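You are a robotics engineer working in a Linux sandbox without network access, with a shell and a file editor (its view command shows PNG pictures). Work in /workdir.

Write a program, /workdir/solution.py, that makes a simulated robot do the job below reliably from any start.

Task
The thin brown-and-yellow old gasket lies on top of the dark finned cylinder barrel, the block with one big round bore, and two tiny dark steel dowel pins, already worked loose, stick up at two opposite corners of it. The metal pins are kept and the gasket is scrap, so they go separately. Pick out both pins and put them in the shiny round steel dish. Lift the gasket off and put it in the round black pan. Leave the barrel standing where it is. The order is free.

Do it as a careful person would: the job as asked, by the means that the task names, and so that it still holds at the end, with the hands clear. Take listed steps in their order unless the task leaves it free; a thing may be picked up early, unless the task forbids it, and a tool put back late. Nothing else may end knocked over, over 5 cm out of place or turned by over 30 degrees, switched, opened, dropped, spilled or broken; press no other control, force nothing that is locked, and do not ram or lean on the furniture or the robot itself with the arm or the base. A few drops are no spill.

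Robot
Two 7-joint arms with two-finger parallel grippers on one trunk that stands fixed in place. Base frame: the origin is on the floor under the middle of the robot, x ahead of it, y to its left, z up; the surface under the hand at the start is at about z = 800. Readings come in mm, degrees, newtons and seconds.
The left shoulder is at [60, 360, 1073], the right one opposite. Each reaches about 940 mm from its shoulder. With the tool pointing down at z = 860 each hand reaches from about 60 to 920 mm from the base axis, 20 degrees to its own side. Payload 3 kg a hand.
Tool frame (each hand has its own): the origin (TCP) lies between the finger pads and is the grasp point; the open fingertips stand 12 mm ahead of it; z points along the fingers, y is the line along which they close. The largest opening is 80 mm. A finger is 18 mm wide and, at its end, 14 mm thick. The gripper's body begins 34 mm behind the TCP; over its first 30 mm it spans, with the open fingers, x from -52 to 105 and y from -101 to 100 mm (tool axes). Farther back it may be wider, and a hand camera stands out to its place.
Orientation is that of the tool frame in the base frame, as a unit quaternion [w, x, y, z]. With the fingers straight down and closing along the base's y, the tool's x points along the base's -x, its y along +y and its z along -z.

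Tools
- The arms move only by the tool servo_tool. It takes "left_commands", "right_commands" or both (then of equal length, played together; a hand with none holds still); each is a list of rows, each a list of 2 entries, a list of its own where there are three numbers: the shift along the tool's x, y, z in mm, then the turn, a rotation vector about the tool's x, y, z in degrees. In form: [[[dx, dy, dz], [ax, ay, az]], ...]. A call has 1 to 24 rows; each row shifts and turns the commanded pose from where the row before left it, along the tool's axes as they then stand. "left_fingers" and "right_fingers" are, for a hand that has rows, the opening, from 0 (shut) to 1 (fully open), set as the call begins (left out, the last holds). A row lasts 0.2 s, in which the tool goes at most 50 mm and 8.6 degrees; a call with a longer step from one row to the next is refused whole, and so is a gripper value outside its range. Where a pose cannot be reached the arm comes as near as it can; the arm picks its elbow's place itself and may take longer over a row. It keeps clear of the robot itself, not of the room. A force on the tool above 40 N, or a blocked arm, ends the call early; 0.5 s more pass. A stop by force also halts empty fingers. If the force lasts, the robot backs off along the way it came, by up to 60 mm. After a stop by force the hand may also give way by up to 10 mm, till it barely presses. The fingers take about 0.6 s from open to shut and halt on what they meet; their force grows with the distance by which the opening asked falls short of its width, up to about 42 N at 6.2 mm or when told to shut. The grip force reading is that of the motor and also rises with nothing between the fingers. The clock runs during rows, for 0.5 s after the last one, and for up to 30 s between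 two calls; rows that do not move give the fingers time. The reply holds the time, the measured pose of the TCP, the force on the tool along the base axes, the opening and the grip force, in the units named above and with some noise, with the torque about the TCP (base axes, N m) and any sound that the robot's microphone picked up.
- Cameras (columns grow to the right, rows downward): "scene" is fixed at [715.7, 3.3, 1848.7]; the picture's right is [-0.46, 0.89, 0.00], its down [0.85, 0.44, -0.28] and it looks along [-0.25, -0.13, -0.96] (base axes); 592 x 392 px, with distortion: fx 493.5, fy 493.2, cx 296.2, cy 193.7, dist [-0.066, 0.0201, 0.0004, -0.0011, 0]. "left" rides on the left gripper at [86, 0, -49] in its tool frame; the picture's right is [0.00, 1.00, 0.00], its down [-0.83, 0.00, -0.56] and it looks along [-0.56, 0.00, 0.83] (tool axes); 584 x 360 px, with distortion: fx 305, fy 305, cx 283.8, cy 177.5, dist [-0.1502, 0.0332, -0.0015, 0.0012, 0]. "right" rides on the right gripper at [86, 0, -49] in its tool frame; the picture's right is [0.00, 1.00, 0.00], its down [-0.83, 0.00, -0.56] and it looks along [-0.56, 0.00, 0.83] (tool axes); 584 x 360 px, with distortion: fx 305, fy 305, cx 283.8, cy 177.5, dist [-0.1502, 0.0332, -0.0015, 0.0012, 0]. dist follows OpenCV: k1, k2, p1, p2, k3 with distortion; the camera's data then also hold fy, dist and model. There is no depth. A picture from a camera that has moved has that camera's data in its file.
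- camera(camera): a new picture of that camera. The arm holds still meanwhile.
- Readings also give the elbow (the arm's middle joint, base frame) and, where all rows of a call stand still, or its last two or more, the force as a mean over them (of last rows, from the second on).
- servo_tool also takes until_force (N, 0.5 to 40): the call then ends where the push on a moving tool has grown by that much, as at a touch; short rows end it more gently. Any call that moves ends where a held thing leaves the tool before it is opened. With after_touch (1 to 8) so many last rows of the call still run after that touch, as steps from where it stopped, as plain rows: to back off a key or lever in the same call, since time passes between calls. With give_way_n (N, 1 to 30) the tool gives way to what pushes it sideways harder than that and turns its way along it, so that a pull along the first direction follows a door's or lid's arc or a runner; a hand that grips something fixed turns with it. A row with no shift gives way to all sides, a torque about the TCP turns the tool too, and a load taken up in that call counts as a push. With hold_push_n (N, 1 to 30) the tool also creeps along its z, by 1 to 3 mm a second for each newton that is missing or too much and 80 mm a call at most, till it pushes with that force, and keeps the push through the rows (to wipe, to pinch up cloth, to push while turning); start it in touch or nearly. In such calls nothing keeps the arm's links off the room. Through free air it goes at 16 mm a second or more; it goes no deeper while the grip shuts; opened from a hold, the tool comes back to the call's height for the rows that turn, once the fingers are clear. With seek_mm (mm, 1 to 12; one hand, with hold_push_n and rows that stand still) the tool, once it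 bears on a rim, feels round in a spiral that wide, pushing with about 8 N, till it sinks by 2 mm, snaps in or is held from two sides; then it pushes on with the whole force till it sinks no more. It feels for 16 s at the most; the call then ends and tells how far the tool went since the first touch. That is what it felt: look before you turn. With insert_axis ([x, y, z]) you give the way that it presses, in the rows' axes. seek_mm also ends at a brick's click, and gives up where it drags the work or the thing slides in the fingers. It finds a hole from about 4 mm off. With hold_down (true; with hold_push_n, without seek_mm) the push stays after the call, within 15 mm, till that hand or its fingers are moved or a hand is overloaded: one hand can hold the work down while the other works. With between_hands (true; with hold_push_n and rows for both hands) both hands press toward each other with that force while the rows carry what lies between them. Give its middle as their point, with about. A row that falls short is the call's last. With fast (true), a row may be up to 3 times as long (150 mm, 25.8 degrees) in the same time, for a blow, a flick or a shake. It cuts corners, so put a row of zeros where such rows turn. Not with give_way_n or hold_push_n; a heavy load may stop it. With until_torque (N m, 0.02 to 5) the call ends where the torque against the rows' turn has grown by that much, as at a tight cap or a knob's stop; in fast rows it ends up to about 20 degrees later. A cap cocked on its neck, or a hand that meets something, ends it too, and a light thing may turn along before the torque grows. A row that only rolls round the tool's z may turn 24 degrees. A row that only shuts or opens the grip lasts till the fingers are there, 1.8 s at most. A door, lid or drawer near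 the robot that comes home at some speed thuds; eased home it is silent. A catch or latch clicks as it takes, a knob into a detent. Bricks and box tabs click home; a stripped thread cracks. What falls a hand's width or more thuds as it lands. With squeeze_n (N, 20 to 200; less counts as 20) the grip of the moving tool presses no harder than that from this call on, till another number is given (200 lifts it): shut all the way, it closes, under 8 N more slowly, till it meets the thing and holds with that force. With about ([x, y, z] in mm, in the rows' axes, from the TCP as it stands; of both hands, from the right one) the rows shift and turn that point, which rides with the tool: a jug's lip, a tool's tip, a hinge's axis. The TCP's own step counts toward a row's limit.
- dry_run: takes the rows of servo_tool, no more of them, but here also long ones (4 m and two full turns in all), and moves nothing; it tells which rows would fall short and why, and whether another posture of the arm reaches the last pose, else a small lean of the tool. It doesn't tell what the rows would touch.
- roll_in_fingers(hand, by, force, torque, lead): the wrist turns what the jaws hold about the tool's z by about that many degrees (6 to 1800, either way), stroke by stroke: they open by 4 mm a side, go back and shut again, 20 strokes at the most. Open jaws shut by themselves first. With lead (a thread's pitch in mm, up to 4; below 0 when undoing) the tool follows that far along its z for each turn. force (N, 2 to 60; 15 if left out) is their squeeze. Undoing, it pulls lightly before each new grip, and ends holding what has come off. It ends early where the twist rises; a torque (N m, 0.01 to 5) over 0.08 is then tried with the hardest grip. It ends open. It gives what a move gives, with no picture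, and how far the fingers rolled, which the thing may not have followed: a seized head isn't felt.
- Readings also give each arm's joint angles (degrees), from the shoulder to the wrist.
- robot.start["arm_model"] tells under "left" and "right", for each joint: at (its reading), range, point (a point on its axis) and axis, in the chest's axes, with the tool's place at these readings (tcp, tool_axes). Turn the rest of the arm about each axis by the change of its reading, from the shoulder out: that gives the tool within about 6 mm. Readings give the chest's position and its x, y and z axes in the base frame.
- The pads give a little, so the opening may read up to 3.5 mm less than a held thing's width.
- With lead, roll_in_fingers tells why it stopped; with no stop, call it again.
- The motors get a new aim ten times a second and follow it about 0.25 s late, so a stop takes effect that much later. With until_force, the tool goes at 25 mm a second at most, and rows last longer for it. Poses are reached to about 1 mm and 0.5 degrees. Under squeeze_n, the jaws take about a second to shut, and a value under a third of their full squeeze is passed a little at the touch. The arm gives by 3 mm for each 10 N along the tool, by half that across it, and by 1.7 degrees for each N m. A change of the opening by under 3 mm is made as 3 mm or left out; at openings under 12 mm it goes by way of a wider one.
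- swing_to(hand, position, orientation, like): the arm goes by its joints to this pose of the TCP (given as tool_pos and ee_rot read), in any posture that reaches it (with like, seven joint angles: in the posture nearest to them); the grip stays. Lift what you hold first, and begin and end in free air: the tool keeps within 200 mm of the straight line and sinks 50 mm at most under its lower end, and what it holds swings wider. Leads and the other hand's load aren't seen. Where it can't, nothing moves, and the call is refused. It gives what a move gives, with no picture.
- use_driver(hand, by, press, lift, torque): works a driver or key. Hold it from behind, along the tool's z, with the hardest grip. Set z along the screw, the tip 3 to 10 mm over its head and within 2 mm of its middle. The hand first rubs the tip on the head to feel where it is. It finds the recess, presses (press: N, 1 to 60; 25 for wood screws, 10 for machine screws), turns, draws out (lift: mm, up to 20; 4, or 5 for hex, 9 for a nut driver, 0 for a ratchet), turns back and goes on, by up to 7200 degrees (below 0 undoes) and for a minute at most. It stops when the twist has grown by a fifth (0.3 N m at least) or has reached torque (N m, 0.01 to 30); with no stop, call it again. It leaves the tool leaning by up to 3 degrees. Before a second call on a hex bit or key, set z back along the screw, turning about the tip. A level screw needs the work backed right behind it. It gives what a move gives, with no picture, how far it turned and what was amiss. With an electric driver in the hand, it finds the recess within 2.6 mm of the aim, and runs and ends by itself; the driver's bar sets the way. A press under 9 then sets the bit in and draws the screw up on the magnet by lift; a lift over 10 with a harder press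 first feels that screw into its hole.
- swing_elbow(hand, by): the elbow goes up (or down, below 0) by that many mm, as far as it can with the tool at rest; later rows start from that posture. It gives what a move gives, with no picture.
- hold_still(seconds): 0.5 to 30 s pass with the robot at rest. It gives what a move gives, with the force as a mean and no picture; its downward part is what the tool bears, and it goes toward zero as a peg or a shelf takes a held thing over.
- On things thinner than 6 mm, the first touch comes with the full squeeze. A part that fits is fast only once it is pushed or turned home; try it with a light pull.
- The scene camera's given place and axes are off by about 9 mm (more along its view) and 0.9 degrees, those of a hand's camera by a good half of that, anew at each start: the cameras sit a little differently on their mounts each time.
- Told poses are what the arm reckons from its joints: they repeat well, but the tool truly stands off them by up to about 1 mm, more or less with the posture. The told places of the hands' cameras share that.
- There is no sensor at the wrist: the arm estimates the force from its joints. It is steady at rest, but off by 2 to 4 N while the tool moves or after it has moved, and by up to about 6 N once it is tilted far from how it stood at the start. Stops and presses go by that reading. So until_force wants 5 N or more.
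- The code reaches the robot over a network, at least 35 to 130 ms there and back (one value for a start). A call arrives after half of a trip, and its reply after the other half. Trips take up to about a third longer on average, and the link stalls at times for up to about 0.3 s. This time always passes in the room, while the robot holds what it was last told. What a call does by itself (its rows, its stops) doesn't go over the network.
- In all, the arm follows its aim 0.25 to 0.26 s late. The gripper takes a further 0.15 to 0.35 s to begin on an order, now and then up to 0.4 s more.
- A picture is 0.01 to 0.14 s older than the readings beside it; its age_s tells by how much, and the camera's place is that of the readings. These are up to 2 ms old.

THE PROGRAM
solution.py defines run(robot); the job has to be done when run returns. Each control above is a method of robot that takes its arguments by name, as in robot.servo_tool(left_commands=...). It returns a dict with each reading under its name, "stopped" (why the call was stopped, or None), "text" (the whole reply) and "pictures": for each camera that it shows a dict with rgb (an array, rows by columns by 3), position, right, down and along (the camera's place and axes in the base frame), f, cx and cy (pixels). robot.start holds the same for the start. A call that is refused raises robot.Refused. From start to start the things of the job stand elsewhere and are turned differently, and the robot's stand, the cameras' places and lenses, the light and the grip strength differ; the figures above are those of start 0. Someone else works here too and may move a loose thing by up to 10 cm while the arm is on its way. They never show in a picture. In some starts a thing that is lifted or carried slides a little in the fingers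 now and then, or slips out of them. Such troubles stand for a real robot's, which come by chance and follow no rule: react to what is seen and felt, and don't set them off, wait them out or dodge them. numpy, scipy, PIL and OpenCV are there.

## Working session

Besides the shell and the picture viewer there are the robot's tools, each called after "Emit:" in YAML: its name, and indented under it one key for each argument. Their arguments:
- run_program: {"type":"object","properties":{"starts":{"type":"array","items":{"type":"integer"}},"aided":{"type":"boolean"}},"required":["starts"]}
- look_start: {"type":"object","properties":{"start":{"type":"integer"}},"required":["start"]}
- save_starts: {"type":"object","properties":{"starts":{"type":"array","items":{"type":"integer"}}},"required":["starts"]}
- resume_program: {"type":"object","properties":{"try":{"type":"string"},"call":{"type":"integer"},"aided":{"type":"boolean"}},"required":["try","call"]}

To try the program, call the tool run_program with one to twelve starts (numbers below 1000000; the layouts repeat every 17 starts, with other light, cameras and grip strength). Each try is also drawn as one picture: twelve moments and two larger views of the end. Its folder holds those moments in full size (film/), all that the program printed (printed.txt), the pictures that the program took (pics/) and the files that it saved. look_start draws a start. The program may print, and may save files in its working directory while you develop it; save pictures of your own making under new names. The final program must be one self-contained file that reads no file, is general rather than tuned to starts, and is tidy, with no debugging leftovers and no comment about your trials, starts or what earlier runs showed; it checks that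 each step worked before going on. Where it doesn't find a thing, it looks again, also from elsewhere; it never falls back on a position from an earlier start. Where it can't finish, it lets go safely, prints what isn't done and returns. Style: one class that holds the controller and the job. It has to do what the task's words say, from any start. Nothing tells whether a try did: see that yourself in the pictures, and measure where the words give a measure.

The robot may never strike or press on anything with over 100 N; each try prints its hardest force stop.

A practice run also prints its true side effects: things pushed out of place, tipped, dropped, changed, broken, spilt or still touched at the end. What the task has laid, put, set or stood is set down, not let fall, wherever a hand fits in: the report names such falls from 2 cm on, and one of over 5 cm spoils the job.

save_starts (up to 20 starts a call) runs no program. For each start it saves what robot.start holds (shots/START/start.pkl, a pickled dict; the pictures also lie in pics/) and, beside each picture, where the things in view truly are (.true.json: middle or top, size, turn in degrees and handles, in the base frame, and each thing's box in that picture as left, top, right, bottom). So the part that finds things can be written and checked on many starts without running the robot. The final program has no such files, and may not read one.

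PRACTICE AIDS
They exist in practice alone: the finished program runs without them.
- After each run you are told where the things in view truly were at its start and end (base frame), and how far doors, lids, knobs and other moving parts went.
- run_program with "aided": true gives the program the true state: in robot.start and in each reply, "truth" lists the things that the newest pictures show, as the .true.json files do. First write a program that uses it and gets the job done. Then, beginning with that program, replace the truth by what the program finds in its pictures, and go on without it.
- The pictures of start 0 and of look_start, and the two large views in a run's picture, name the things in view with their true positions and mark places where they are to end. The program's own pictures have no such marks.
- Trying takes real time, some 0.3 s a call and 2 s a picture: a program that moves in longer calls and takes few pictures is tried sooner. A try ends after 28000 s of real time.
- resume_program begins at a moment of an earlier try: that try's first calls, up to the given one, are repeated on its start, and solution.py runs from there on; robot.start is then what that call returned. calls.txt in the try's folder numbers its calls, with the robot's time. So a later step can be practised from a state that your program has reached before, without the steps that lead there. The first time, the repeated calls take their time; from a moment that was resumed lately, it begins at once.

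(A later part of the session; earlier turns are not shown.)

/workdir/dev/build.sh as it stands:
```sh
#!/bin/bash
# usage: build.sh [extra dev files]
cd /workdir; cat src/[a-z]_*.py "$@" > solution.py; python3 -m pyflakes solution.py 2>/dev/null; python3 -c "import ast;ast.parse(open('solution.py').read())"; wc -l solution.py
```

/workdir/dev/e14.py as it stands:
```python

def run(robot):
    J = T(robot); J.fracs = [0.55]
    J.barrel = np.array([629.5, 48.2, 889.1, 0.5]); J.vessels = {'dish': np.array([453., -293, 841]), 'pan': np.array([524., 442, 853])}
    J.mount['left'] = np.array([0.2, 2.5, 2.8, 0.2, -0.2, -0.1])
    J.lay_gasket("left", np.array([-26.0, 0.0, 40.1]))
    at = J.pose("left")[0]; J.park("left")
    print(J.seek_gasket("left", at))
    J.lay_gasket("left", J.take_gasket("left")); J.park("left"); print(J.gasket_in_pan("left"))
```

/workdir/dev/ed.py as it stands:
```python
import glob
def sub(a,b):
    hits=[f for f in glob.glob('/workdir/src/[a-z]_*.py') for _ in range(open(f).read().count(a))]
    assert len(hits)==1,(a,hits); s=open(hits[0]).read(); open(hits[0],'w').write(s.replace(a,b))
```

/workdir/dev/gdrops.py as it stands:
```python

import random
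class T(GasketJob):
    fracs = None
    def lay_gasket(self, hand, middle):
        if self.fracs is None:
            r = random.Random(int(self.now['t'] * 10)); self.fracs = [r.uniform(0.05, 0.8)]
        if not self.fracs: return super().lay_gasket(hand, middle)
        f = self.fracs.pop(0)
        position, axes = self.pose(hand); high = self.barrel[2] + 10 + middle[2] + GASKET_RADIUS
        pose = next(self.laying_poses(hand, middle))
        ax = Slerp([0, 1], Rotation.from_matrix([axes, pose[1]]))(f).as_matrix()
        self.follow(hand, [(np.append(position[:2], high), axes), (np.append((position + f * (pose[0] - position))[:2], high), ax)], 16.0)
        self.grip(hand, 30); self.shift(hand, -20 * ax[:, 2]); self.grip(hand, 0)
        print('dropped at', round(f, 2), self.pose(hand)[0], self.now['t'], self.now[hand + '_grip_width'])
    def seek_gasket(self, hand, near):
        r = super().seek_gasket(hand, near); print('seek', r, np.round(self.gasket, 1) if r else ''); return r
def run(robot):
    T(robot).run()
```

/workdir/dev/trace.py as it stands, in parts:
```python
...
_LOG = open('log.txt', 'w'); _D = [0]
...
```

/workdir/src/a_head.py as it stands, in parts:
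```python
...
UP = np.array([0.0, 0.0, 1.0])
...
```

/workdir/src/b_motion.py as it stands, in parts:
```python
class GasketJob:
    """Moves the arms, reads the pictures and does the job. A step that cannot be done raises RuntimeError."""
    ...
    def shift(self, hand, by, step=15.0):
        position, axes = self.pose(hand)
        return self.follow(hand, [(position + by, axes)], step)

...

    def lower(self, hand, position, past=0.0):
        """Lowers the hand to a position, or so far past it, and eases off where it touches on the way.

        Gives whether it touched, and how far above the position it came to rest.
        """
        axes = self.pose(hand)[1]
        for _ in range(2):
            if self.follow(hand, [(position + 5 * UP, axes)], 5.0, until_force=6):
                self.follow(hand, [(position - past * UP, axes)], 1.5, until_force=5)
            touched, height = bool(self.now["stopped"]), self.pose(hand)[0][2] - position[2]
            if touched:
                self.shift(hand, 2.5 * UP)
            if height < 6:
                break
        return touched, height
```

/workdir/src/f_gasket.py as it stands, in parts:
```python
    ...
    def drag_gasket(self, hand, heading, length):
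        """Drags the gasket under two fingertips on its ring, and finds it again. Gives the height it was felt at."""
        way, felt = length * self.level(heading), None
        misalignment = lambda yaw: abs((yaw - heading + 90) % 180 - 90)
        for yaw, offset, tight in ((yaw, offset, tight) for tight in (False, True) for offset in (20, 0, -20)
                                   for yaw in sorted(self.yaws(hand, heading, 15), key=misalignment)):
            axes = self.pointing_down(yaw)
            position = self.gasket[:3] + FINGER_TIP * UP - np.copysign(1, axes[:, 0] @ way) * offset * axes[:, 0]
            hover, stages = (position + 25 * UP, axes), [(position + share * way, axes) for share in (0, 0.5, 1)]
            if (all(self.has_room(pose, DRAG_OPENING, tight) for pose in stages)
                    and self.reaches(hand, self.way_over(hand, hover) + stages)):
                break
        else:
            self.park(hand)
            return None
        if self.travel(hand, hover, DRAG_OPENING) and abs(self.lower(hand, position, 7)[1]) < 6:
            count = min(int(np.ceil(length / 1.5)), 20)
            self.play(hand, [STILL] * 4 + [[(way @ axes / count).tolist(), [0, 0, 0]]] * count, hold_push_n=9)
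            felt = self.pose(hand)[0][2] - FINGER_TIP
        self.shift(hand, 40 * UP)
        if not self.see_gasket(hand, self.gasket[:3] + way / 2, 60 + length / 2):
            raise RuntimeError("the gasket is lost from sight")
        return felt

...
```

```bash
cd /workdir; cut -c1-215 runs/028_start50/log.txt | grep -v "picture left\|find_gasket\|find_outline" | sed -n 8,175p; cat runs/028_start50/printed.txt
```

```text
> seek_gasket left [518.5, 274.7, 1009.4]
  follow left ([495.3, 291.0, 1013.7],z[-0.21, 0.15, -0.97]) -> True | t340.9 p[496.1, 290.9, 1013.4] F[0.0, 2.4, 0.3] w79.6  q[24, -6, -12, 132, -7, 68, -18]
  > see_gasket left [478.5, 267.7, 801.2, 136.0]
    follow left ([445.2, 267.7, 927.7],z[0.0, 0.0, -1.0]) -> True | t344.8 p[444.8, 268.4, 927.9] F[0.8, 1.6, 0.1] w79.6  q[21, -11, -8, 156, -3, 35, 15]
  < see_gasket True
< seek_gasket True
> take_gasket left
  > see_table_edge left
    follow left ([307.7, 58.4, 1015.6],z[-0.24, -0.29, -0.93]) -> True | t348.7 p[309.5, 57.9, 1016.2] F[0.0, 2.2, -0.2] w79.6  q[36, -23, 6, 152, 31, 54, 73]
    follow left ([226.3, 60.0, 999.1],z[0.0, 0.0, -1.0]) -> True | t352.2 p[225.8, 59.9, 999.0] F[2.0, 1.0, 0.7] w79.6  q[44, -32, 17, 160, 11, 51, 51]
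    follow left ([294.6, 141.4, 999.1],z[0.0, -0.0, -1.0]) -> True | t356.5 p[294.7, 140.8, 998.9] F[-1.0, -0.8, 0.0] w79.6  q[51, -36, -9, 164, -7, 52, -31]
    find_table_edge (pic,pic,pic) [309.0, 60.0, 800.0] 144.00 -> ((180.00,-370.00),0.98) cpu0.3
  < see_table_edge None
  > bring_to_table_edge left
    > drag_gasket left -104.06 80
      follow left ([488.2, 285.2, 838.9],z[0.0, 0.0, -1.0]) -> True | t364.8 p[488.7, 284.6, 839.4] F[0.0, 0.6, 1.4] w40.0  q[15, 8, -5, 149, 2, 21, 69]
      > lower left [488.2, 285.2, 813.9] 7
        follow left ([488.2, 285.2, 818.9],z[0.0, 0.0, -1.0]) 5.00 -> True | t366.3 p[488.7, 284.4, 818.7] F[-0.8, 0.8, 0.5] w40.0  q[18, 12, -7, 149, 4, 18, 67]
        follow left ([488.2, 285.2, 806.9],z[0.0, 0.0, -1.0]) 1.50 -> False | t368.0 p[488.3, 284.9, 813.6] F[-0.9, 0.6, 0.1] w40.0 he force on the tool changed by q[17, 13, -6, 149, 5, 17, 66]
        follow left ([488.3, 284.9, 816.1],z[0.0, 0.0, -1.0]) 15.00 -> True | t368.8 p[488.3, 285.1, 816.3] F[-0.7, 0.6, -0.7] w40.0  q[17, 12, -7, 149, 5, 17, 67]
      < lower (True,-0.30)
      follow left ([467.9, 207.9, 853.5],z[-0.0, -0.0, -1.0]) 15.00 -> True | t375.3 p[467.4, 207.2, 851.2] F[-0.1, 0.3, -2.1] w40.0  q[26, 6, -5, 150, 2, 23, 79]
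      > see_gasket left [468.8, 228.9, 801.2] 100.00
        follow left ([431.1, 228.9, 934.1],z[0.0, 0.0, -1.0]) -> True | t378.2 p[431.4, 229.5, 934.1] F[1.0, 0.6, -0.6] w80.0  q[29, -13, -10, 156, -4, 37, 22]
      < see_gasket True
    < drag_gasket 800.80
    > drag_gasket left -103.72 80
      follow left ([467.5, 227.3, 838.9],z[-0.0, -0.0, -1.0]) -> True | t385.6 p[468.1, 227.2, 838.9] F[-0.8, 1.0, 1.5] w40.4  q[37, 8, -17, 150, 7, 21, -91]
      > lower left [467.5, 227.3, 813.9] 7
        follow left ([467.5, 227.3, 818.9],z[0.0, -0.0, -1.0]) 5.00 -> True | t387.2 p[468.3, 227.5, 818.5] F[-0.4, 1.4, 2.3] w40.4  q[39, 12, -18, 150, 12, 18, -95]
        follow left ([467.5, 227.3, 806.9],z[0.0, -0.0, -1.0]) 1.50 -> False | t389.1 p[467.4, 227.3, 813.8] F[-0.2, 0.3, 1.0] w40.4 he force on the tool changed by q[38, 13, -17, 150, 13, 17, -95]
        follow left ([467.4, 227.3, 816.3],z[0.0, -0.0, -1.0]) 15.00 -> True | t389.9 p[467.2, 227.5, 816.1] F[-0.2, 0.2, -0.8] w40.4  q[38, 12, -18, 150, 13, 17, -95]
      < lower (True,-0.10)
      follow left ([465.8, 215.3, 853.6],z[-0.0, 0.0, -1.0]) 15.00 -> True | t393.3 p[465.0, 215.2, 853.3] F[0.2, 0.3, 0.0] w40.4  q[41, 6, -21, 150, 5, 23, -88]
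      > see_gasket left [453.3, 169.0, 801.2] 100.00
        follow left ([415.6, 169.0, 934.1],z[0.0, 0.0, -1.0]) -> True | t397.4 p[416.4, 168.9, 934.6] F[0.1, 1.9, -0.2] w80.0  q[33, -11, -5, 154, -2, 36, 29]
      < see_gasket True
    < drag_gasket 800.90
    > drag_gasket left -104.43 80
      follow left ([467.3, 218.4, 838.9],z[-0.0, -0.0, -1.0]) -> True | t405.0 p[466.3, 219.3, 838.2] F[-0.4, 0.3, 0.1] w40.0  q[41, 8, -21, 150, 9, 21, -92]
      > lower left [467.3, 218.4, 813.9] 7
        follow left ([467.3, 218.4, 818.9],z[-0.0, -0.0, -1.0]) 5.00 -> True | t406.4 p[467.2, 218.1, 819.6] F[0.0, 1.2, 1.9] w40.0  q[40, 12, -18, 149, 13, 18, -94]
        follow left ([467.3, 218.4, 806.9],z[-0.0, -0.0, -1.0]) 1.50 -> False | t408.3 p[467.5, 217.9, 813.5] F[-0.1, 0.5, 0.8] w40.0 he force on the tool changed by q[39, 13, -17, 149, 14, 17, -95]
        follow left ([467.5, 217.9, 816.0],z[-0.0, -0.0, -1.0]) 15.00 -> True | t409.1 p[467.3, 217.8, 815.4] F[-0.1, 0.5, -0.8] w40.0  q[39, 13, -18, 149, 14, 18, -95]
      < lower (True,-0.40)
      follow left ([457.5, 179.9, 853.7],z[-0.0, 0.0, -1.0]) 15.00 -> True | t413.8 p[457.9, 181.0, 853.2] F[0.6, 0.9, -1.1] w40.0  q[45, 6, -20, 149, 5, 24, -84]
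      > see_gasket left [452.3, 160.3, 801.2] 100.00
        follow left ([414.6, 160.3, 934.1],z[0.0, 0.0, -1.0]) -> True | t417.9 p[414.1, 159.8, 934.1] F[-0.3, 1.3, -1.4] w80.0  q[36, -10, -7, 154, -2, 36, 31]
      < see_gasket True
    < drag_gasket 801.00
    > drag_gasket left -106.31 80
      follow left ([463.9, 192.5, 838.9],z[-0.0, -0.0, -1.0]) -> True | t425.3 p[464.3, 193.3, 839.4] F[0.1, 1.2, 0.8] w40.0  q[45, 9, -21, 149, 8, 22, -89]
      > lower left [463.9, 192.5, 813.9] 7
        follow left ([463.9, 192.5, 818.9],z[-0.0, 0.0, -1.0]) 5.00 -> True | t426.9 p[464.3, 192.3, 819.2] F[0.2, 1.3, 1.9] w40.0  q[43, 13, -18, 148, 12, 19, -92]
        follow left ([463.9, 192.5, 806.9],z[-0.0, 0.0, -1.0]) 1.50 -> False | t428.6 p[464.2, 192.3, 813.6] F[0.0, 1.3, 1.5] w40.0 he force on the tool changed by q[43, 14, -17, 148, 12, 18, -93]
        follow left ([464.2, 192.3, 816.1],z[-0.0, 0.01, -1.0]) 15.00 -> True | t429.4 p[464.3, 192.0, 816.4] F[-0.1, 1.7, 0.0] w40.0  q[43, 13, -18, 148, 12, 19, -92]
      < lower (True,-0.30)
      follow left ([446.2, 129.9, 853.8],z[-0.0, 0.01, -1.0]) 15.00 -> True | t435.4 p[446.4, 131.0, 852.8] F[-0.5, -0.1, -1.6] w40.0  q[49, 8, -18, 147, 5, 25, -79]
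      > see_gasket left [447.1, 134.9, 801.2] 100.00
        follow left ([409.4, 134.9, 934.1],z[0.0, 0.0, -1.0]) -> True | t439.9 p[409.3, 134.1, 935.1] F[0.6, 0.5, 0.4] w80.0  q[41, -9, -9, 152, -2, 37, 34]
      < see_gasket True
    < drag_gasket 801.10
    > drag_gasket left -111.90 39.85
      follow left ([456.6, 146.5, 838.9],z[-0.0, -0.0, -1.0]) -> True | t447.4 p[457.3, 146.8, 838.4] F[0.1, 1.9, 1.0] w40.4  q[49, 11, -19, 146, 9, 22, -90]
      > lower left [456.6, 146.5, 813.9] 7
        follow left ([456.6, 146.5, 818.9],z[0.0, -0.0, -1.0]) 5.00 -> True | t448.8 p[455.9, 146.7, 819.1] F[0.6, 0.8, 0.8] w40.4  q[47, 14, -17, 146, 12, 20, -92]
        follow left ([456.6, 146.5, 806.9],z[0.0, -0.0, -1.0]) 1.50 -> False | t450.5 p[456.7, 146.0, 813.7] F[0.5, -0.1, 1.7] w40.4 he force on the tool changed by q[47, 15, -16, 146, 13, 19, -92]
        follow left ([456.7, 146.0, 816.2],z[0.0, -0.0, -1.0]) 15.00 -> True | t451.3 p[456.9, 145.9, 816.2] F[1.0, -0.2, -0.2] w40.4  q[47, 15, -16, 146, 12, 19, -92]
      < lower (True,-0.20)
      follow left ([455.0, 139.8, 853.5],z[0.0, 0.0, -1.0]) 15.00 -> True | t454.8 p[454.9, 140.3, 853.5] F[-0.8, 0.9, -1.8] w40.4  q[49, 8, -19, 146, 6, 24, -87]
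      > see_gasket left [441.7, 109.4, 801.2] 79.93
        follow left ([408.3, 109.4, 927.7],z[0.0, 0.0, -1.0]) -> True | t459.2 p[408.5, 109.3, 928.2] F[0.7, 0.8, -0.3] w80.0  q[44, -6, -8, 149, -1, 36, 36]
      < see_gasket True
    < drag_gasket 800.80
    > drag_gasket left -111.86 36.08
      follow left ([455.1, 143.0, 838.9],z[-0.0, -0.0, -1.0]) -> True | t466.9 p[455.3, 143.5, 838.3] F[0.3, 0.2, 1.0] w40.0  q[49, 11, -19, 146, 9, 22, -90]
      > lower left [455.1, 143.0, 813.9] 7
        follow left ([455.1, 143.0, 818.9],z[-0.0, -0.0, -1.0]) 5.00 -> True | t468.2 p[455.5, 142.4, 819.1] F[0.2, 1.4, 1.4] w40.0  q[48, 14, -17, 146, 12, 20, -92]
        follow left ([455.1, 143.0, 806.9],z[-0.0, -0.0, -1.0]) 1.50 -> False | t470.2 p[454.8, 142.0, 813.7] F[0.5, 0.0, 0.7] w40.0 he force on the tool changed by q[47, 15, -16, 146, 13, 19, -92]
        follow left ([454.8, 142.0, 816.2],z[0.0, 0.0, -1.0]) 15.00 -> True | t471.0 p[454.8, 142.3, 815.7] F[0.2, 0.9, -0.7] w40.0  q[47, 15, -16, 146, 13, 19, -92]
      < lower (True,-0.20)
      follow left ([440.9, 109.5, 853.4],z[0.0, 0.0, -1.0]) 15.00 -> True | t477.5 p[441.2, 109.5, 851.0] F[-0.2, 0.6, -1.0] w40.0  q[52, 9, -17, 145, 7, 24, -83]
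      > see_gasket left [440.9, 107.7, 801.2] 78.04
        follow left ([407.6, 107.7, 927.7],z[0.0, 0.0, -1.0]) -> True | t482.0 p[408.1, 107.8, 928.1] F[1.6, 0.3, 0.6] w80.0  q[45, -6, -10, 149, -1, 36, 37]
      < see_gasket True
    < drag_gasket 800.70
    > drag_gasket left -122.01 12.67
      follow left ([451.5, 118.6, 838.9],z[-0.0, -0.0, -1.0]) -> True | t489.4 p[451.4, 118.2, 839.3] F[-0.1, 1.5, 1.4] w40.0  q[51, 12, -18, 145, 10, 23, -97]
      > lower left [451.5, 118.6, 813.9] 7
        follow left ([451.5, 118.6, 818.9],z[0.0, -0.01, -1.0]) 5.00 -> True | t491.0 p[451.8, 118.9, 818.7] F[-1.0, -0.2, 1.4] w40.0  q[49, 15, -16, 144, 12, 20, -99]
        follow left ([451.5, 118.6, 806.9],z[0.0, -0.01, -1.0]) 1.50 -> False | t492.8 p[452.0, 118.4, 813.6] F[-1.4, 1.2, 1.8] w40.0 he force on the tool changed by q[49, 16, -15, 144, 13, 19, -99]
        follow left ([452.0, 118.4, 816.1],z[0.0, -0.0, -1.0]) 15.00 -> True | t493.5 p[452.0, 118.6, 815.7] F[-1.1, 1.5, -0.1] w40.0  q[49, 16, -15, 144, 13, 20, -99]
      < lower (True,-0.30)
      follow left ([445.9, 108.5, 853.6],z[0.0, 0.0, -1.0]) 15.00 -> True | t498.0 p[444.3, 108.6, 850.5] F[-0.3, 1.0, -1.6] w40.0  q[51, 10, -17, 145, 7, 25, -94]
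      > see_gasket left [437.6, 96.3, 801.2] 66.34
        follow left ([404.2, 96.3, 927.7],z[0.0, 0.0, -1.0]) -> True | t502.9 p[405.3, 96.4, 927.8] F[1.0, 1.1, 1.1] w80.0  q[46, -5, -9, 149, -2, 36, 38]
      < see_gasket True
    < drag_gasket 800.90
  < bring_to_table_edge None
  > slide_over left (180.00,-370.00) (40,30) 360.00
    > drag_gasket left 180.00 28.48
      follow left ([456.6, 94.3, 838.9],z[0.0, 0.0, -1.0]) -> True | t507.9 p[456.5, 93.9, 839.5] F[0.5, 0.9, 0.8] w40.0  q[48, 14, -13, 141, 8, 24, 27]
      > lower left [456.6, 94.3, 813.9] 7
        follow left ([456.6, 94.3, 818.9],z[-0.0, -0.01, -1.0]) 5.00 -> True | t509.5 p[456.4, 93.3, 818.1] F[0.4, 1.5, 1.7] w40.0  q[47, 17, -12, 141, 10, 22, 26]
        follow left ([456.6, 94.3, 806.9],z[-0.0, -0.01, -1.0]) 1.50 -> False | t511.3 p[456.5, 94.0, 813.8] F[-0.5, 0.7, 1.3] w40.0 he force on the tool changed by q[47, 18, -11, 141, 10, 21, 25]
        follow left ([456.5, 94.0, 816.3],z[-0.0, -0.0, -1.0]) 15.00 -> True | t512.0 p[456.4, 94.4, 816.2] F[-0.4, 0.3, -0.7] w40.0  q[47, 17, -11, 141, 10, 21, 26]
      < lower (True,-0.10)
      follow left ([429.6, 94.2, 853.6],z[0.0, -0.0, -1.0]) 15.00 -> True | t518.4 p[427.8, 94.8, 849.0] F[-0.5, -0.2, -2.0] w40.0  q[50, 9, -13, 146, 6, 24, 31]
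      > see_gasket left [422.4, 94.3, 801.2] 74.24
        follow left ([389.0, 94.3, 927.7],z[0.0, 0.0, -1.0]) -> True | t520.4 p[389.8, 94.3, 928.9] F[1.2, 0.4, -0.1] w80.0  q[51, -7, -12, 150, -2, 36, 40]
      < see_gasket True
    < drag_gasket 800.90
    > drag_gasket left 180.00 6.24
      follow left ([434.4, 93.3, 838.9],z[0.0, 0.0, -1.0]) -> True | t525.3 p[434.3, 94.1, 839.0] F[0.6, 1.9, 0.9] w40.0  q[48, 11, -11, 145, 6, 23, 31]
      > lower left [434.4, 93.3, 813.9] 7
        follow left ([434.4, 93.3, 818.9],z[0.0, 0.0, -1.0]) 5.00 -> True | t526.9 p[434.6, 92.3, 818.9] F[-0.2, 1.5, 1.5] w40.0  q[47, 15, -10, 144, 7, 20, 30]
        follow left ([434.4, 93.3, 806.9],z[0.0, 0.0, -1.0]) 1.50 -> False | t528.8 p[434.7, 92.7, 813.7] F[-0.3, 0.9, 1.0] w40.0 he force on the tool changed by q[47, 16, -10, 144, 8, 19, 29]
        follow left ([434.7, 92.7, 816.2],z[0.0, 0.0, -1.0]) 15.00 -> True | t529.6 p[434.7, 92.6, 815.6] F[0.1, 1.4, -0.8] w40.0  q[47, 15, -10, 144, 8, 20, 29]
      < lower (True,-0.20)
      follow left ([430.8, 92.7, 853.7],z[0.0, 0.0, -1.0]) 15.00 -> False | t533.1 p[428.6, 92.3, 848.7] F[0.2, 1.7, -0.8] w40.0  q[48, 9, -11, 146, 4, 24, 32]
      > see_gasket left [411.2, 93.3, 801.2] 63.12
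        follow left ([377.9, 93.3, 927.7],z[0.0, 0.0, -1.0]) -> True | t535.2 p[377.5, 93.7, 928.3] F[1.3, 0.6, 0.3] w80.0  q[49, -8, -9, 152, -2, 36, 42]
      < see_gasket True
    < drag_gasket 801.00
    > drag_gasket left 180.00 3.12
      follow left ([431.2, 93.3, 838.9],z[0.0, 0.0, -1.0]) -> True | t540.0 p[431.9, 93.2, 839.1] F[0.0, 2.0, 0.7] w40.0  q[46, 11, -10, 145, 4, 23, 31]
      > lower left [431.2, 93.3, 813.9] 7
        follow left ([431.2, 93.3, 818.9],z[0.0, 0.0, -1.0]) 5.00 -> True | t541.6 p[430.8, 93.0, 818.7] F[-0.8, 0.6, 1.2] w40.0  q[45, 14, -9, 145, 6, 20, 31]
        follow left ([431.2, 93.3, 806.9],z[0.0, 0.0, -1.0]) 1.50 -> False | t543.3 p[431.3, 92.7, 813.6] F[-0.7, 1.6, 2.2] w40.0 he force on the tool changed by q[45, 15, -8, 145, 6, 19, 30]
        follow left ([431.3, 92.7, 816.1],z[0.0, 0.0, -1.0]) 15.00 -> True | t544.1 p[430.9, 93.2, 816.1] F[-0.9, 1.2, -0.1] w40.0  q[45, 15, -8, 145, 6, 19, 30]
      < lower (True,-0.30)
      follow left ([429.9, 92.9, 853.4],z[0.0, -0.0, -1.0]) 15.00 -> True | t547.2 p[428.6, 93.5, 849.3] F[0.3, 0.9, -1.4] w40.0  q[46, 9, -10, 146, 3, 24, 33]
      > see_gasket left [409.7, 93.3, 801.2] 61.56
        follow left ([376.3, 93.3, 927.7],z[0.0, 0.0, -1.0]) -> True | t549.2 p[375.9, 92.8, 928.5] F[0.9, 1.8, -0.8] w80.0  q[47, -8, -7, 152, -1, 36, 41]
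      < see_gasket True
    < drag_gasket 800.70
  < slide_over [360.1, 99.5, 800.7]
  > pinch_gasket left ([356.9, 99.5, 805.4],z[0.87, -0.0, -0.5]) 360.00
    > line_up left (([331.9, 99.5, 805.4],z[0.87, -0.0, -0.5]),([356.9, 99.5, 805.4],z[0.87, -0.0, -0.5]),([356.9, 99.5, 857.9],z[0.87, -0.0, -0.5]))
      > swing left ([331.9, 99.5, 1080.0],z[0.87, -0.0, -0.5]) (45,20,-10,..7,55)
        follow left ([376.0, 92.8, 1080.0],z[-0.0, 0.0, -1.0]) 30.00 -> True | t552.1 p[376.3, 92.7, 1079.8] F[0.0, 1.3, -1.1] w80.0  q[47, -23, -7, 141, -3, 62, 42]
      < swing True | t554.6 p[331.4, 99.5, 1079.9] F[1.2, 0.4, -0.5] w80.0  q[54, -43, 3, 167, -77, 46, 21]
    < line_up True
    follow left ([331.9, 99.5, 845.4],z[0.87, -0.0, -0.5]) -> True | t556.5 p[330.9, 99.4, 844.9] F[0.3, 0.4, -0.4] w38.0  q[49, 5, 10, 162, -111, 55, 75]
    follow left ([331.9, 99.5, 805.4],z[0.87, -0.0, -0.5]) 5.00 -> True | t558.7 p[332.0, 100.0, 806.3] F[-0.1, 0.7, -0.2] w29.0  q[52, 14, 8, 159, -115, 59, 82]
    follow left ([356.9, 99.5, 805.4],z[0.87, -0.0, -0.5]) 3.00 -> True | t561.1 p[356.8, 99.9, 804.6] F[-1.3, 1.4, -0.3] w29.0  q[50, 16, 6, 157, -119, 58, 81]
    grip left 0 -> None | t563.2 p[357.4, 99.2, 807.3] F[-1.9, 1.4, 3.1] w9.2 
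    follow left ([356.9, 99.5, 857.9],z[0.87, -0.0, -0.5]) 4.00 -> True | t566.4 p[357.2, 99.6, 855.7] F[-0.3, -1.0, -1.5] w1.2  q[48, 3, 6, 160, -115, 51, 73]
    > holds_gasket left
    < holds_gasket True
  < pinch_gasket True
< take_gasket [2.9, 0.0, 44.6]
> lay_gasket left [2.9, 0.0, 44.6]
  follow left ([518.7, 431.2, 1000.7],z[0.38, 0.45, -0.81]) 16.00 -> True | t576.7 p[516.4, 432.7, 1001.9] F[-1.7, -0.9, -0.4] w1.2  q[25, -17, -31, 151, -69, 35, 9]
  > vessel_stays left pan
    find_vessel pic pan [524.0, 442.0, 853.0] 110 -> [524.0, 440.0, 853.0] cpu0.0
    find_vessel pic pan [524.0, 440.0, 853.0] 110 -> [524.0, 440.0, 853.0] cpu0.0
  < vessel_stays True
  > holds_gasket left
  < holds_gasket True
  follow left ([518.7, 431.2, 902.2],z[0.38, 0.45, -0.81]) 5.00 -> True | t586.7 p[517.2, 431.3, 902.6] F[0.6, -0.1, 1.1] w1.2  q[22, 0, -31, 149, -86, 22, 31]
  follow left ([518.7, 431.2, 887.2],z[0.38, 0.45, -0.81]) 2.00 -> True | t588.9 p[519.1, 430.8, 888.3] F[-0.2, 1.1, 2.7] w1.2  q[22, 4, -31, 148, -89, 20, 35]
  grip left 40.00 -> None | t590.7 p[519.1, 430.9, 888.3] F[-0.2, 1.2, 1.0] w40.0 
  grip left 80.00 -> None | t592.6 p[519.1, 430.9, 888.3] F[-0.2, 1.1, 1.0] w80.0 
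  follow left ([513.4, 424.1, 900.4],z[0.38, 0.44, -0.81]) 3.00 -> True | t594.2 p[513.6, 424.2, 899.7] F[0.0, 1.7, -0.6] w80.0  q[23, 0, -31, 149, -86, 22, 32]
  follow left ([513.6, 424.2, 989.7],z[0.38, 0.44, -0.81]) 15.00 -> True | t596.0 p[513.3, 423.3, 989.6] F[0.4, 0.9, -0.7] w80.0  q[26, -16, -32, 152, -70, 34, 11]
< lay_gasket None
> swing left ([420.0, 470.0, 1150.0],z[0.0, -0.0, -1.0]) (0,-20,0,..7,0)
dropped at 0.55 [ 518.5  274.7 1009.4] 334.4 0.0
seek True [478.5 267.7 801.2 136. ]
True
True
```

```bash
cd /workdir; cat >> dev/trace.py <<'E'
_play = GasketJob.play
def _p(self, hand, rows, opening=None, **o):
    r = _play(self, hand, rows, opening, **o)
    if 'hold_push_n' in o:
        n = self.now
        _LOG.write('  ' * _D[0] + f"push t{n['t']} p{n[hand+'_tool_pos']} F{n[hand+'_contact_force']} T{n[hand+'_torque']} {n['stopped']} || {n['text'][:300] if n['stopped'] else ''}\n".replace('\n', ' ') + '\n')
    return r
GasketJob.play = _p
E
dev/build.sh dev/trace.py dev/gdrops.py dev/e14.py
```

```text
1188 solution.py
```

Emit:
resume_program:
  try: "024_start50"
  call: 260

```text
start 50: the program ran to its end; ended at 558 s after 160 calls; force stops 2, the hardest at 40 N; side effects: none; picture: runs/029_start50/film.png
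truly, at the start (base frame, mm): dowel pin middle [645.0, 20.0, 896.0], turned -90.0 degrees; steel parts dish middle [453.0, -293.0, 821.0], turned 65.0 degrees; dowel pin middle [615.0, 80.0, 896.0], turned -90.0 degrees; old head gasket middle [645.0, 44.0, 889.0], turned -90.0 degrees; drain pan middle [524.0, 442.0, 826.0], turned -13.0 degrees; cylinder barrel middle [640.0, 48.0, 844.0], turned -90.0 degrees; air filter box middle [784.0, 538.0, 843.0], turned -90.0 degrees
truly, at the end (base frame, mm): dowel pin middle [426.0, -297.0, 821.0], turned -111.0 degrees; steel parts dish middle [453.0, -293.0, 821.0], turned 65.0 degrees; dowel pin middle [455.0, -292.0, 818.0], turned -80.0 degrees; old head gasket middle [528.0, 446.0, 805.0], turned 41.0 degrees; drain pan middle [524.0, 442.0, 826.0], turned -13.0 degrees; air filter box middle [784.0, 538.0, 843.0], turned -90.0 degrees; pressure plate middle [734.0, 645.0, 812.0], turned -90.0 degrees; large spanner middle [700.0, 725.0, 804.0], turned 144.0 degrees; engine bracket middle [705.0, 748.0, 802.0], turned 144.0 degrees; clutch hub middle [812.0, 640.0, 810.0], turned -90.0 degrees; cylinder barrel middle [640.0, 48.0, 844.0], turned -90.0 degrees; medium spanner middle [692.0, 797.0, 803.0], turned 136.0 degrees; tommy bar middle [767.0, 752.0, 804.0], turned -71.0 degrees
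dropped at 0.55 [ 518.7  274.3 1009.3] 334.3 0.0
seek True [481.7 235.3 801.2  66. ]
True
True
```

```bash
cd /workdir; cut -c1-520 runs/029_start50/log.txt | grep "push\|> drag\|find_outline"
```

```text
  find_outline pic [518.7, 274.3, 1009.3] 801.20 160 -> ([481.7, 235.3, 801.2, 66.0],0.92) cpu0.2
    find_outline pic [481.7, 235.3, 801.2, 66.0] 801.20 60 -> ([481.7, 235.3, 801.2, 66.0],0.90) cpu0.2
    > drag_gasket left -112.70 80
      push t371.6 p[458.9, 179.8, 813.5] F[1.7, 5.8, 7.6] T[-0.36, 0.17, 0.09] None ||  
        find_outline pic [466.3, 198.4, 801.2] 801.20 100.00 -> ([464.3, 184.4, 801.2, 66.0],0.89) cpu0.2
    > drag_gasket left -114.67 80
      push t393.9 p[439.7, 130.1, 813.8] F[2.3, 4.8, 7.2] T[-0.17, 0.06, 0.03] None ||  
        find_outline pic [447.6, 148.1, 801.2] 801.20 100.00 -> ([447.6, 138.1, 801.2, 68.0],0.90) cpu0.2
    > drag_gasket left -118.61 54.85
      push t412.3 p[457.4, 155.4, 813.6] F[0.9, 1.4, -0.4] T[-0.19, 0.02, 0.07] stopped in row 3 (left hand): the force on the tool passed its limit at 40 N (the readings are from after the stop); the commanded pose is now the measured one || t: 412.3 left_tool_pos: [457.4, 155.4, 813.6] left_ee_rot: [0.0, 0.858, 0.513, 0.0] left_contact_force: [0.9, 1.4, -0.4] left_torque: [-0.19, 0.02, 0.07] left_grip_width: 40.0 left_gripper_force: 0.1 left_joint angles: [59.0, 16.8, -27.7, 146.2, 22.8, 20.3, -107.4] left_elbow:
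        find_outline pic [434.4, 114.0, 801.2] 801.20 87.42 -> ([447.4, 138.0, 801.2, 68.0],0.90) cpu0.2
    > drag_gasket left -118.53 54.72
      push t435.2 p[431.6, 107.8, 813.6] F[-1.4, 7.3, 15.8] T[-0.05, 0.04, 0.08] None ||  
        find_outline pic [434.4, 113.9, 801.2] 801.20 87.36 -> ([430.4, 98.9, 801.2, 68.0],0.91) cpu0.2
    > drag_gasket left 180.00 38.95
      push t455.8 p[413.8, 98.9, 813.4] F[4.2, 1.0, 10.0] T[-0.07, 0.1, 0.0] None ||  
        find_outline pic [410.9, 98.9, 801.2] 801.20 79.47 -> ([400.9, 97.9, 801.2, 68.0],0.90) cpu0.2
    > drag_gasket left 180.00 9.47
      push t468.7 p[421.2, 97.5, 813.7] F[-0.2, 1.2, 2.1] T[-0.16, 0.04, 0.04] stopped in row 3 (left hand): the force on the tool passed its limit at 40 N (the readings are from after the stop); the commanded pose is now the measured one || t: 468.7 left_tool_pos: [421.2, 97.5, 813.7] left_ee_rot: [-0.001, -0.002, 1.0, -0.002] left_contact_force: [-0.2, 1.2, 2.1] left_torque: [-0.16, 0.04, 0.04] left_grip_width: 40.0 left_gripper_force: 0.0 left_joint angles: [60.8, 15.8, -21.7, 146.6, 18.2, 19.5, 22.9] left_elbow
        find_outline pic [396.2, 97.9, 801.2] 801.20 64.74 -> ([401.2, 97.9, 801.2, 68.0],0.89) cpu0.2
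    > drag_gasket left 180.00 9.74
      push t483.6 p[413.7, 97.9, 813.6] F[3.7, 1.1, 7.7] T[-0.01, 0.06, 0.1] None ||  
        find_outline pic [396.3, 97.9, 801.2] 801.20 64.87 -> ([395.3, 97.9, 801.2, 68.0],0.91) cpu0.2
    > drag_gasket left 180.00 3.87
      push t498.1 p[413.2, 97.2, 813.6] F[2.9, 2.1, 6.5] T[-0.07, -0.19, 0.09] None ||  
        find_outline pic [393.4, 97.9, 801.2] 801.20 61.93 -> ([394.4, 96.9, 801.2, 68.0],0.89) cpu0.2
    find_outline pic [524.0, 440.0, 805.0] 805.00 45 -> ([533.0, 429.0, 805.0, 130.0],0.86) cpu0.2
```

```bash
cd /workdir; python3 - <<'E'
exec(open('dev/ed.py').read())
sub('''    def lower(self, hand, position, past=0.0):
''','''    def lower(self, hand, position, past=0.0, ease=2.5):
''')
sub('''            if touched:
                self.shift(hand, 2.5 * UP)
            if height < 6:
''','''            if touched and ease:
                self.shift(hand, ease * UP)
            if height < 6:
''')
sub("abs(self.lower(hand, position, 7)[1]) < 6","abs(self.lower(hand, position, 7, ease=0)[1]) < 6")
E
dev/build.sh dev/trace.py dev/gdrops.py
```

```text
1179 solution.py
```

Emit:
run_program:
  starts: [55,56,57,58,59,60,61,62,63,64]

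```text
start 55: the program ran to its end; ended at 264 s after 218 calls; force stops 0; side effects: gasket was dropped, not set down; old head gasket was let fall 13 cm into its place; picture: runs/030_start55/film.png
truly, at the start (base frame, mm): dowel pin middle [495.0, 20.0, 896.0], turned -90.0 degrees; steel parts dish middle [602.0, -268.0, 821.0], turned 116.0 degrees; dowel pin middle [465.0, 80.0, 896.0], turned -90.0 degrees; old head gasket middle [495.0, 44.0, 889.0], turned -90.0 degrees; drain pan middle [444.0, 283.0, 826.0], turned 61.0 degrees; cylinder barrel middle [490.0, 48.0, 844.0], turned -90.0 degrees; petrol bottle middle [732.0, 129.0, 843.0], turned 149.0 degrees
truly, at the end (base frame, mm): dowel pin middle [575.0, -274.0, 821.0], turned -126.0 degrees; steel parts dish middle [602.0, -268.0, 821.0], turned 116.0 degrees; dowel pin middle [604.0, -268.0, 821.0], turned -125.0 degrees; old head gasket middle [436.0, 176.0, 828.0], turned 100.0 degrees; drain pan middle [444.0, 283.0, 826.0], turned 61.0 degrees; air filter box middle [634.0, 538.0, 843.0], turned -90.0 degrees
Both pins are in the dish.
dropped at 0.24 [ 409.2  127.3 1007.7] 219.8 0.0
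seek False 
Not done: the gasket is not in the pan (the gasket is not seen in the pan).

start 56: the program ran to its end; ended at 517 s after 383 calls; force stops 5, the hardest at 40 N; side effects: none; picture: runs/030_start56/film.png
truly, at the start (base frame, mm): dowel pin middle [545.0, -80.0, 896.0], turned -90.0 degrees; steel parts dish middle [702.0, -373.0, 821.0], turned 74.0 degrees; dowel pin middle [515.0, -20.0, 896.0], turned -90.0 degrees; old head gasket middle [545.0, -56.0, 889.0], turned -90.0 degrees; drain pan middle [464.0, 414.0, 826.0], turned -136.0 degrees; cylinder barrel middle [540.0, -52.0, 844.0], turned -90.0 degrees; petrol bottle middle [782.0, 29.0, 843.0], turned 149.0 degrees; air filter box middle [684.0, 438.0, 843.0], turned -90.0 degrees; bottle cap middle [847.0, 138.0, 843.0], turned 149.0 degrees
truly, at the end (base frame, mm): dowel pin middle [670.0, -371.0, 821.0], turned -122.0 degrees; steel parts dish middle [702.0, -373.0, 821.0], turned 74.0 degrees; dowel pin middle [703.0, -371.0, 821.0], turned -123.0 degrees; old head gasket middle [470.0, 414.0, 805.0], turned 6.0 degrees; drain pan middle [464.0, 414.0, 826.0], turned -136.0 degrees; air filter box middle [684.0, 438.0, 843.0], turned -90.0 degrees; pressure plate middle [634.0, 545.0, 812.0], turned -90.0 degrees; large spanner middle [600.0, 625.0, 804.0], turned 144.0 degrees; engine bracket middle [605.0, 648.0, 802.0], turned 144.0 degrees; medium spanner middle [592.0, 697.0, 803.0], turned 136.0 degrees
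Both pins are in the dish.
dropped at 0.52 [ 440.6  200.9 1009.1] 222.4 0.0
seek True [359.6 180.9 801.2  42. ]
The gasket is in the pan.

start 57: the program ran to its end; ended at 444 s after 336 calls; force stops 0; side effects: none; picture: runs/030_start57/film.png
truly, at the start (base frame, mm): dowel pin middle [695.0, -30.0, 896.0], turned -90.0 degrees; steel parts dish middle [867.0, -371.0, 821.0], turned 102.0 degrees; dowel pin middle [665.0, 30.0, 896.0], turned -90.0 degrees; old head gasket middle [695.0, -6.0, 889.0], turned -90.0 degrees; drain pan middle [489.0, 176.0, 826.0], turned 70.0 degrees; cylinder barrel middle [690.0, -2.0, 844.0], turned -90.0 degrees
truly, at the end (base frame, mm): dowel pin middle [837.0, -368.0, 821.0], turned -122.0 degrees; steel parts dish middle [867.0, -371.0, 821.0], turned 102.0 degrees; dowel pin middle [872.0, -370.0, 821.0], turned -125.0 degrees; old head gasket middle [490.0, 169.0, 805.0], turned -91.0 degrees; drain pan middle [489.0, 176.0, 826.0], turned 70.0 degrees
Both pins are in the dish.
dropped at 0.48 [ 537.7  104.  1009.9] 219.6 0.0
seek True [553.7  80.  801.2 -20. ]
The gasket is in the pan.

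start 58: the program ran to its end; ended at 475 s after 352 calls; force stops 0; side effects: none; picture: runs/030_start58/film.png
truly, at the start (base frame, mm): dowel pin middle [645.0, -80.0, 896.0], turned -90.0 degrees; steel parts dish middle [534.0, -230.0, 821.0], turned -5.0 degrees; dowel pin middle [615.0, -20.0, 896.0], turned -90.0 degrees; old head gasket middle [645.0, -56.0, 889.0], turned -90.0 degrees; drain pan middle [471.0, 220.0, 826.0], turned 12.0 degrees; air filter box middle [784.0, 438.0, 843.0], turned -90.0 degrees; cylinder barrel middle [640.0, -52.0, 844.0], turned -90.0 degrees; bottle cap middle [947.0, 138.0, 843.0], turned 149.0 degrees; petrol bottle middle [882.0, 29.0, 843.0], turned 149.0 degrees; pressure plate middle [734.0, 545.0, 812.0], turned -90.0 degrees; pliers middle [970.0, 320.0, 808.0], turned 38.0 degrees
truly, at the end (base frame, mm): dowel pin middle [504.0, -236.0, 821.0], turned -106.0 degrees; steel parts dish middle [534.0, -230.0, 821.0], turned -5.0 degrees; dowel pin middle [535.0, -228.0, 821.0], turned -105.0 degrees; old head gasket middle [466.0, 223.0, 805.0], turned 141.0 degrees; drain pan middle [471.0, 220.0, 826.0], turned 12.0 degrees
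Both pins are in the dish.
dropped at 0.64 [ 484.3  141.4 1010.5] 193.8 0.0
seek True [ 599.3  292.4  801.2 -128. ]
The gasket is in the pan.

start 59: the program ran to its end; ended at 269 s after 213 calls; force stops 0; side effects: gasket on the floor; picture: runs/030_start59/film.png
truly, at the start (base frame, mm): dowel pin middle [595.0, -30.0, 896.0], turned -90.0 degrees; steel parts dish middle [671.0, -324.0, 821.0], turned 79.0 degrees; dowel pin middle [565.0, 30.0, 896.0], turned -90.0 degrees; old head gasket middle [595.0, -6.0, 889.0], turned -90.0 degrees; drain pan middle [502.0, 372.0, 826.0], turned -73.0 degrees; cylinder barrel middle [590.0, -2.0, 844.0], turned -90.0 degrees; petrol bottle middle [832.0, 79.0, 843.0], turned 149.0 degrees; air filter box middle [734.0, 488.0, 843.0], turned -90.0 degrees; bottle cap middle [897.0, 188.0, 843.0], turned 149.0 degrees; pliers middle [920.0, 370.0, 808.0], turned 38.0 degrees
truly, at the end (base frame, mm): dowel pin middle [644.0, -324.0, 821.0], turned -117.0 degrees; steel parts dish middle [671.0, -324.0, 821.0], turned 79.0 degrees; dowel pin middle [671.0, -322.0, 821.0], turned -132.0 degrees; old head gasket middle [-71.0, 429.0, 1.0], turned 63.0 degrees; drain pan middle [502.0, 372.0, 826.0], turned -73.0 degrees; air filter box middle [734.0, 488.0, 843.0], turned -90.0 degrees
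Both pins are in the dish.
dropped at 0.17 [ 498.1   79.5 1007.8] 220.4 0.0
seek False 
Not done: the gasket is not in the pan (the gasket is not seen in the pan).

start 60: the program ran to its end; ended at 377 s after 292 calls; force stops 1, the hardest at 40 N; side effects: none; picture: runs/030_start60/film.png
truly, at the start (base frame, mm): dowel pin middle [645.0, -80.0, 896.0], turned -90.0 degrees; steel parts dish middle [797.0, -366.0, 821.0], turned -69.0 degrees; dowel pin middle [615.0, -20.0, 896.0], turned -90.0 degrees; old head gasket middle [645.0, -56.0, 889.0], turned -90.0 degrees; drain pan middle [545.0, 305.0, 826.0], turned 126.0 degrees; cylinder barrel middle [640.0, -52.0, 844.0], turned -90.0 degrees; air filter box middle [784.0, 438.0, 843.0], turned -90.0 degrees; petrol bottle middle [882.0, 29.0, 843.0], turned 149.0 degrees; bottle cap middle [947.0, 138.0, 843.0], turned 149.0 degrees
truly, at the end (base frame, mm): dowel pin middle [769.0, -366.0, 821.0], turned -121.0 degrees; steel parts dish middle [797.0, -366.0, 821.0], turned -69.0 degrees; dowel pin middle [799.0, -364.0, 821.0], turned -122.0 degrees; old head gasket middle [550.0, 303.0, 805.0], turned -13.0 degrees; drain pan middle [545.0, 305.0, 826.0], turned 126.0 degrees
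Both pins are in the dish.
dropped at 0.65 [ 526.9  193.8 1010. ] 232.2 0.0
seek True [451.9  99.8 801.2  36. ]
The gasket is in the pan.

start 61: the program ran to its end; ended at 393 s after 282 calls; force stops 0; side effects: none; picture: runs/030_start61/film.png
truly, at the start (base frame, mm): dowel pin middle [645.0, -130.0, 896.0], turned -90.0 degrees; steel parts dish middle [747.0, -310.0, 821.0], turned 69.0 degrees; dowel pin middle [615.0, -70.0, 896.0], turned -90.0 degrees; old head gasket middle [645.0, -106.0, 889.0], turned -90.0 degrees; drain pan middle [494.0, 119.0, 826.0], turned -52.0 degrees; cylinder barrel middle [640.0, -102.0, 844.0], turned -90.0 degrees
truly, at the end (base frame, mm): dowel pin middle [722.0, -312.0, 821.0], turned -100.0 degrees; steel parts dish middle [747.0, -310.0, 821.0], turned 69.0 degrees; dowel pin middle [750.0, -309.0, 821.0], turned -115.0 degrees; old head gasket middle [497.0, 124.0, 805.0], turned 74.0 degrees; drain pan middle [494.0, 119.0, 826.0], turned -52.0 degrees
Both pins are in the dish.
dropped at 0.71 [ 494.4   74.6 1010.1] 224.1 0.0
seek True [469.4 -24.4 801.2 -30. ]
The gasket is in the pan.

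start 62: the program ran to its end; ended at 259 s after 210 calls; force stops 0; side effects: gasket was dropped, not set down; old head gasket was let fall 11 cm into its place; picture: runs/030_start62/film.png
truly, at the start (base frame, mm): dowel pin middle [695.0, -30.0, 896.0], turned -90.0 degrees; steel parts dish middle [753.0, -289.0, 821.0], turned 167.0 degrees; dowel pin middle [665.0, 30.0, 896.0], turned -90.0 degrees; old head gasket middle [695.0, -6.0, 889.0], turned -90.0 degrees; drain pan middle [519.0, 220.0, 826.0], turned 129.0 degrees; cylinder barrel middle [690.0, -2.0, 844.0], turned -90.0 degrees
truly, at the end (base frame, mm): dowel pin middle [725.0, -290.0, 821.0], turned -114.0 degrees; steel parts dish middle [753.0, -289.0, 821.0], turned 167.0 degrees; dowel pin middle [754.0, -286.0, 821.0], turned -115.0 degrees; old head gasket middle [537.0, 115.0, 829.0], turned -164.0 degrees; drain pan middle [519.0, 220.0, 826.0], turned 129.0 degrees
Both pins are in the dish.
dropped at 0.63 [ 532.2  156.  1010.9] 213.1 0.0
seek False 
Not done: the gasket is not in the pan (the gasket is not seen in the pan).

start 63: the program ran to its end; ended at 254 s after 220 calls; force stops 0; side effects: gasket was dropped, not set down; old head gasket was let fall 15 cm into its place; picture: runs/030_start63/film.png
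truly, at the start (base frame, mm): dowel pin middle [545.0, -30.0, 896.0], turned -90.0 degrees; steel parts dish middle [392.0, -216.0, 821.0], turned -64.0 degrees; dowel pin middle [515.0, 30.0, 896.0], turned -90.0 degrees; old head gasket middle [545.0, -6.0, 889.0], turned -90.0 degrees; drain pan middle [490.0, 198.0, 826.0], turned 140.0 degrees; cylinder barrel middle [540.0, -2.0, 844.0], turned -90.0 degrees; petrol bottle middle [782.0, 79.0, 843.0], turned 149.0 degrees; air filter box middle [684.0, 488.0, 843.0], turned -90.0 degrees; bottle cap middle [847.0, 188.0, 843.0], turned 149.0 degrees; pliers middle [870.0, 370.0, 808.0], turned 38.0 degrees
truly, at the end (base frame, mm): dowel pin middle [367.0, -227.0, 821.0], turned -126.0 degrees; steel parts dish middle [392.0, -216.0, 821.0], turned -64.0 degrees; dowel pin middle [394.0, -215.0, 821.0], turned -111.0 degrees; old head gasket middle [489.0, 193.0, 805.0], turned -106.0 degrees; drain pan middle [490.0, 198.0, 826.0], turned 140.0 degrees; air filter box middle [684.0, 488.0, 843.0], turned -90.0 degrees
Both pins are in the dish.
dropped at 0.71 [ 459.2  161.5 1010.9] 239.7 0.0
The gasket is in the pan.

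start 64: the program ran to its end; ended at 508 s after 369 calls; force stops 13, the hardest at 40 N; side effects: none; picture: runs/030_start64/film.png
truly, at the start (base frame, mm): dowel pin middle [545.0, 20.0, 896.0], turned -90.0 degrees; steel parts dish middle [492.0, -384.0, 821.0], turned -131.0 degrees; dowel pin middle [515.0, 80.0, 896.0], turned -90.0 degrees; old head gasket middle [545.0, 44.0, 889.0], turned -90.0 degrees; drain pan middle [395.0, 318.0, 826.0], turned -150.0 degrees; cylinder barrel middle [540.0, 48.0, 844.0], turned -90.0 degrees; petrol bottle middle [782.0, 129.0, 843.0], turned 149.0 degrees
truly, at the end (base frame, mm): dowel pin middle [462.0, -379.0, 821.0], turned -138.0 degrees; steel parts dish middle [492.0, -384.0, 821.0], turned -131.0 degrees; dowel pin middle [495.0, -384.0, 821.0], turned -138.0 degrees; old head gasket middle [335.0, 100.0, 801.0], turned -72.0 degrees; drain pan middle [385.0, 369.0, 826.0], turned -149.0 degrees; air filter box middle [684.0, 538.0, 843.0], turned -90.0 degrees
Both pins are in the dish.
dropped at 0.55 [ 402.5  215.4 1009.3] 230.7 0.0
seek True [325.5 182.4 801.2  14. ]
Not done: the gasket is not in the pan (the gasket cannot be brought to the table's edge).
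```

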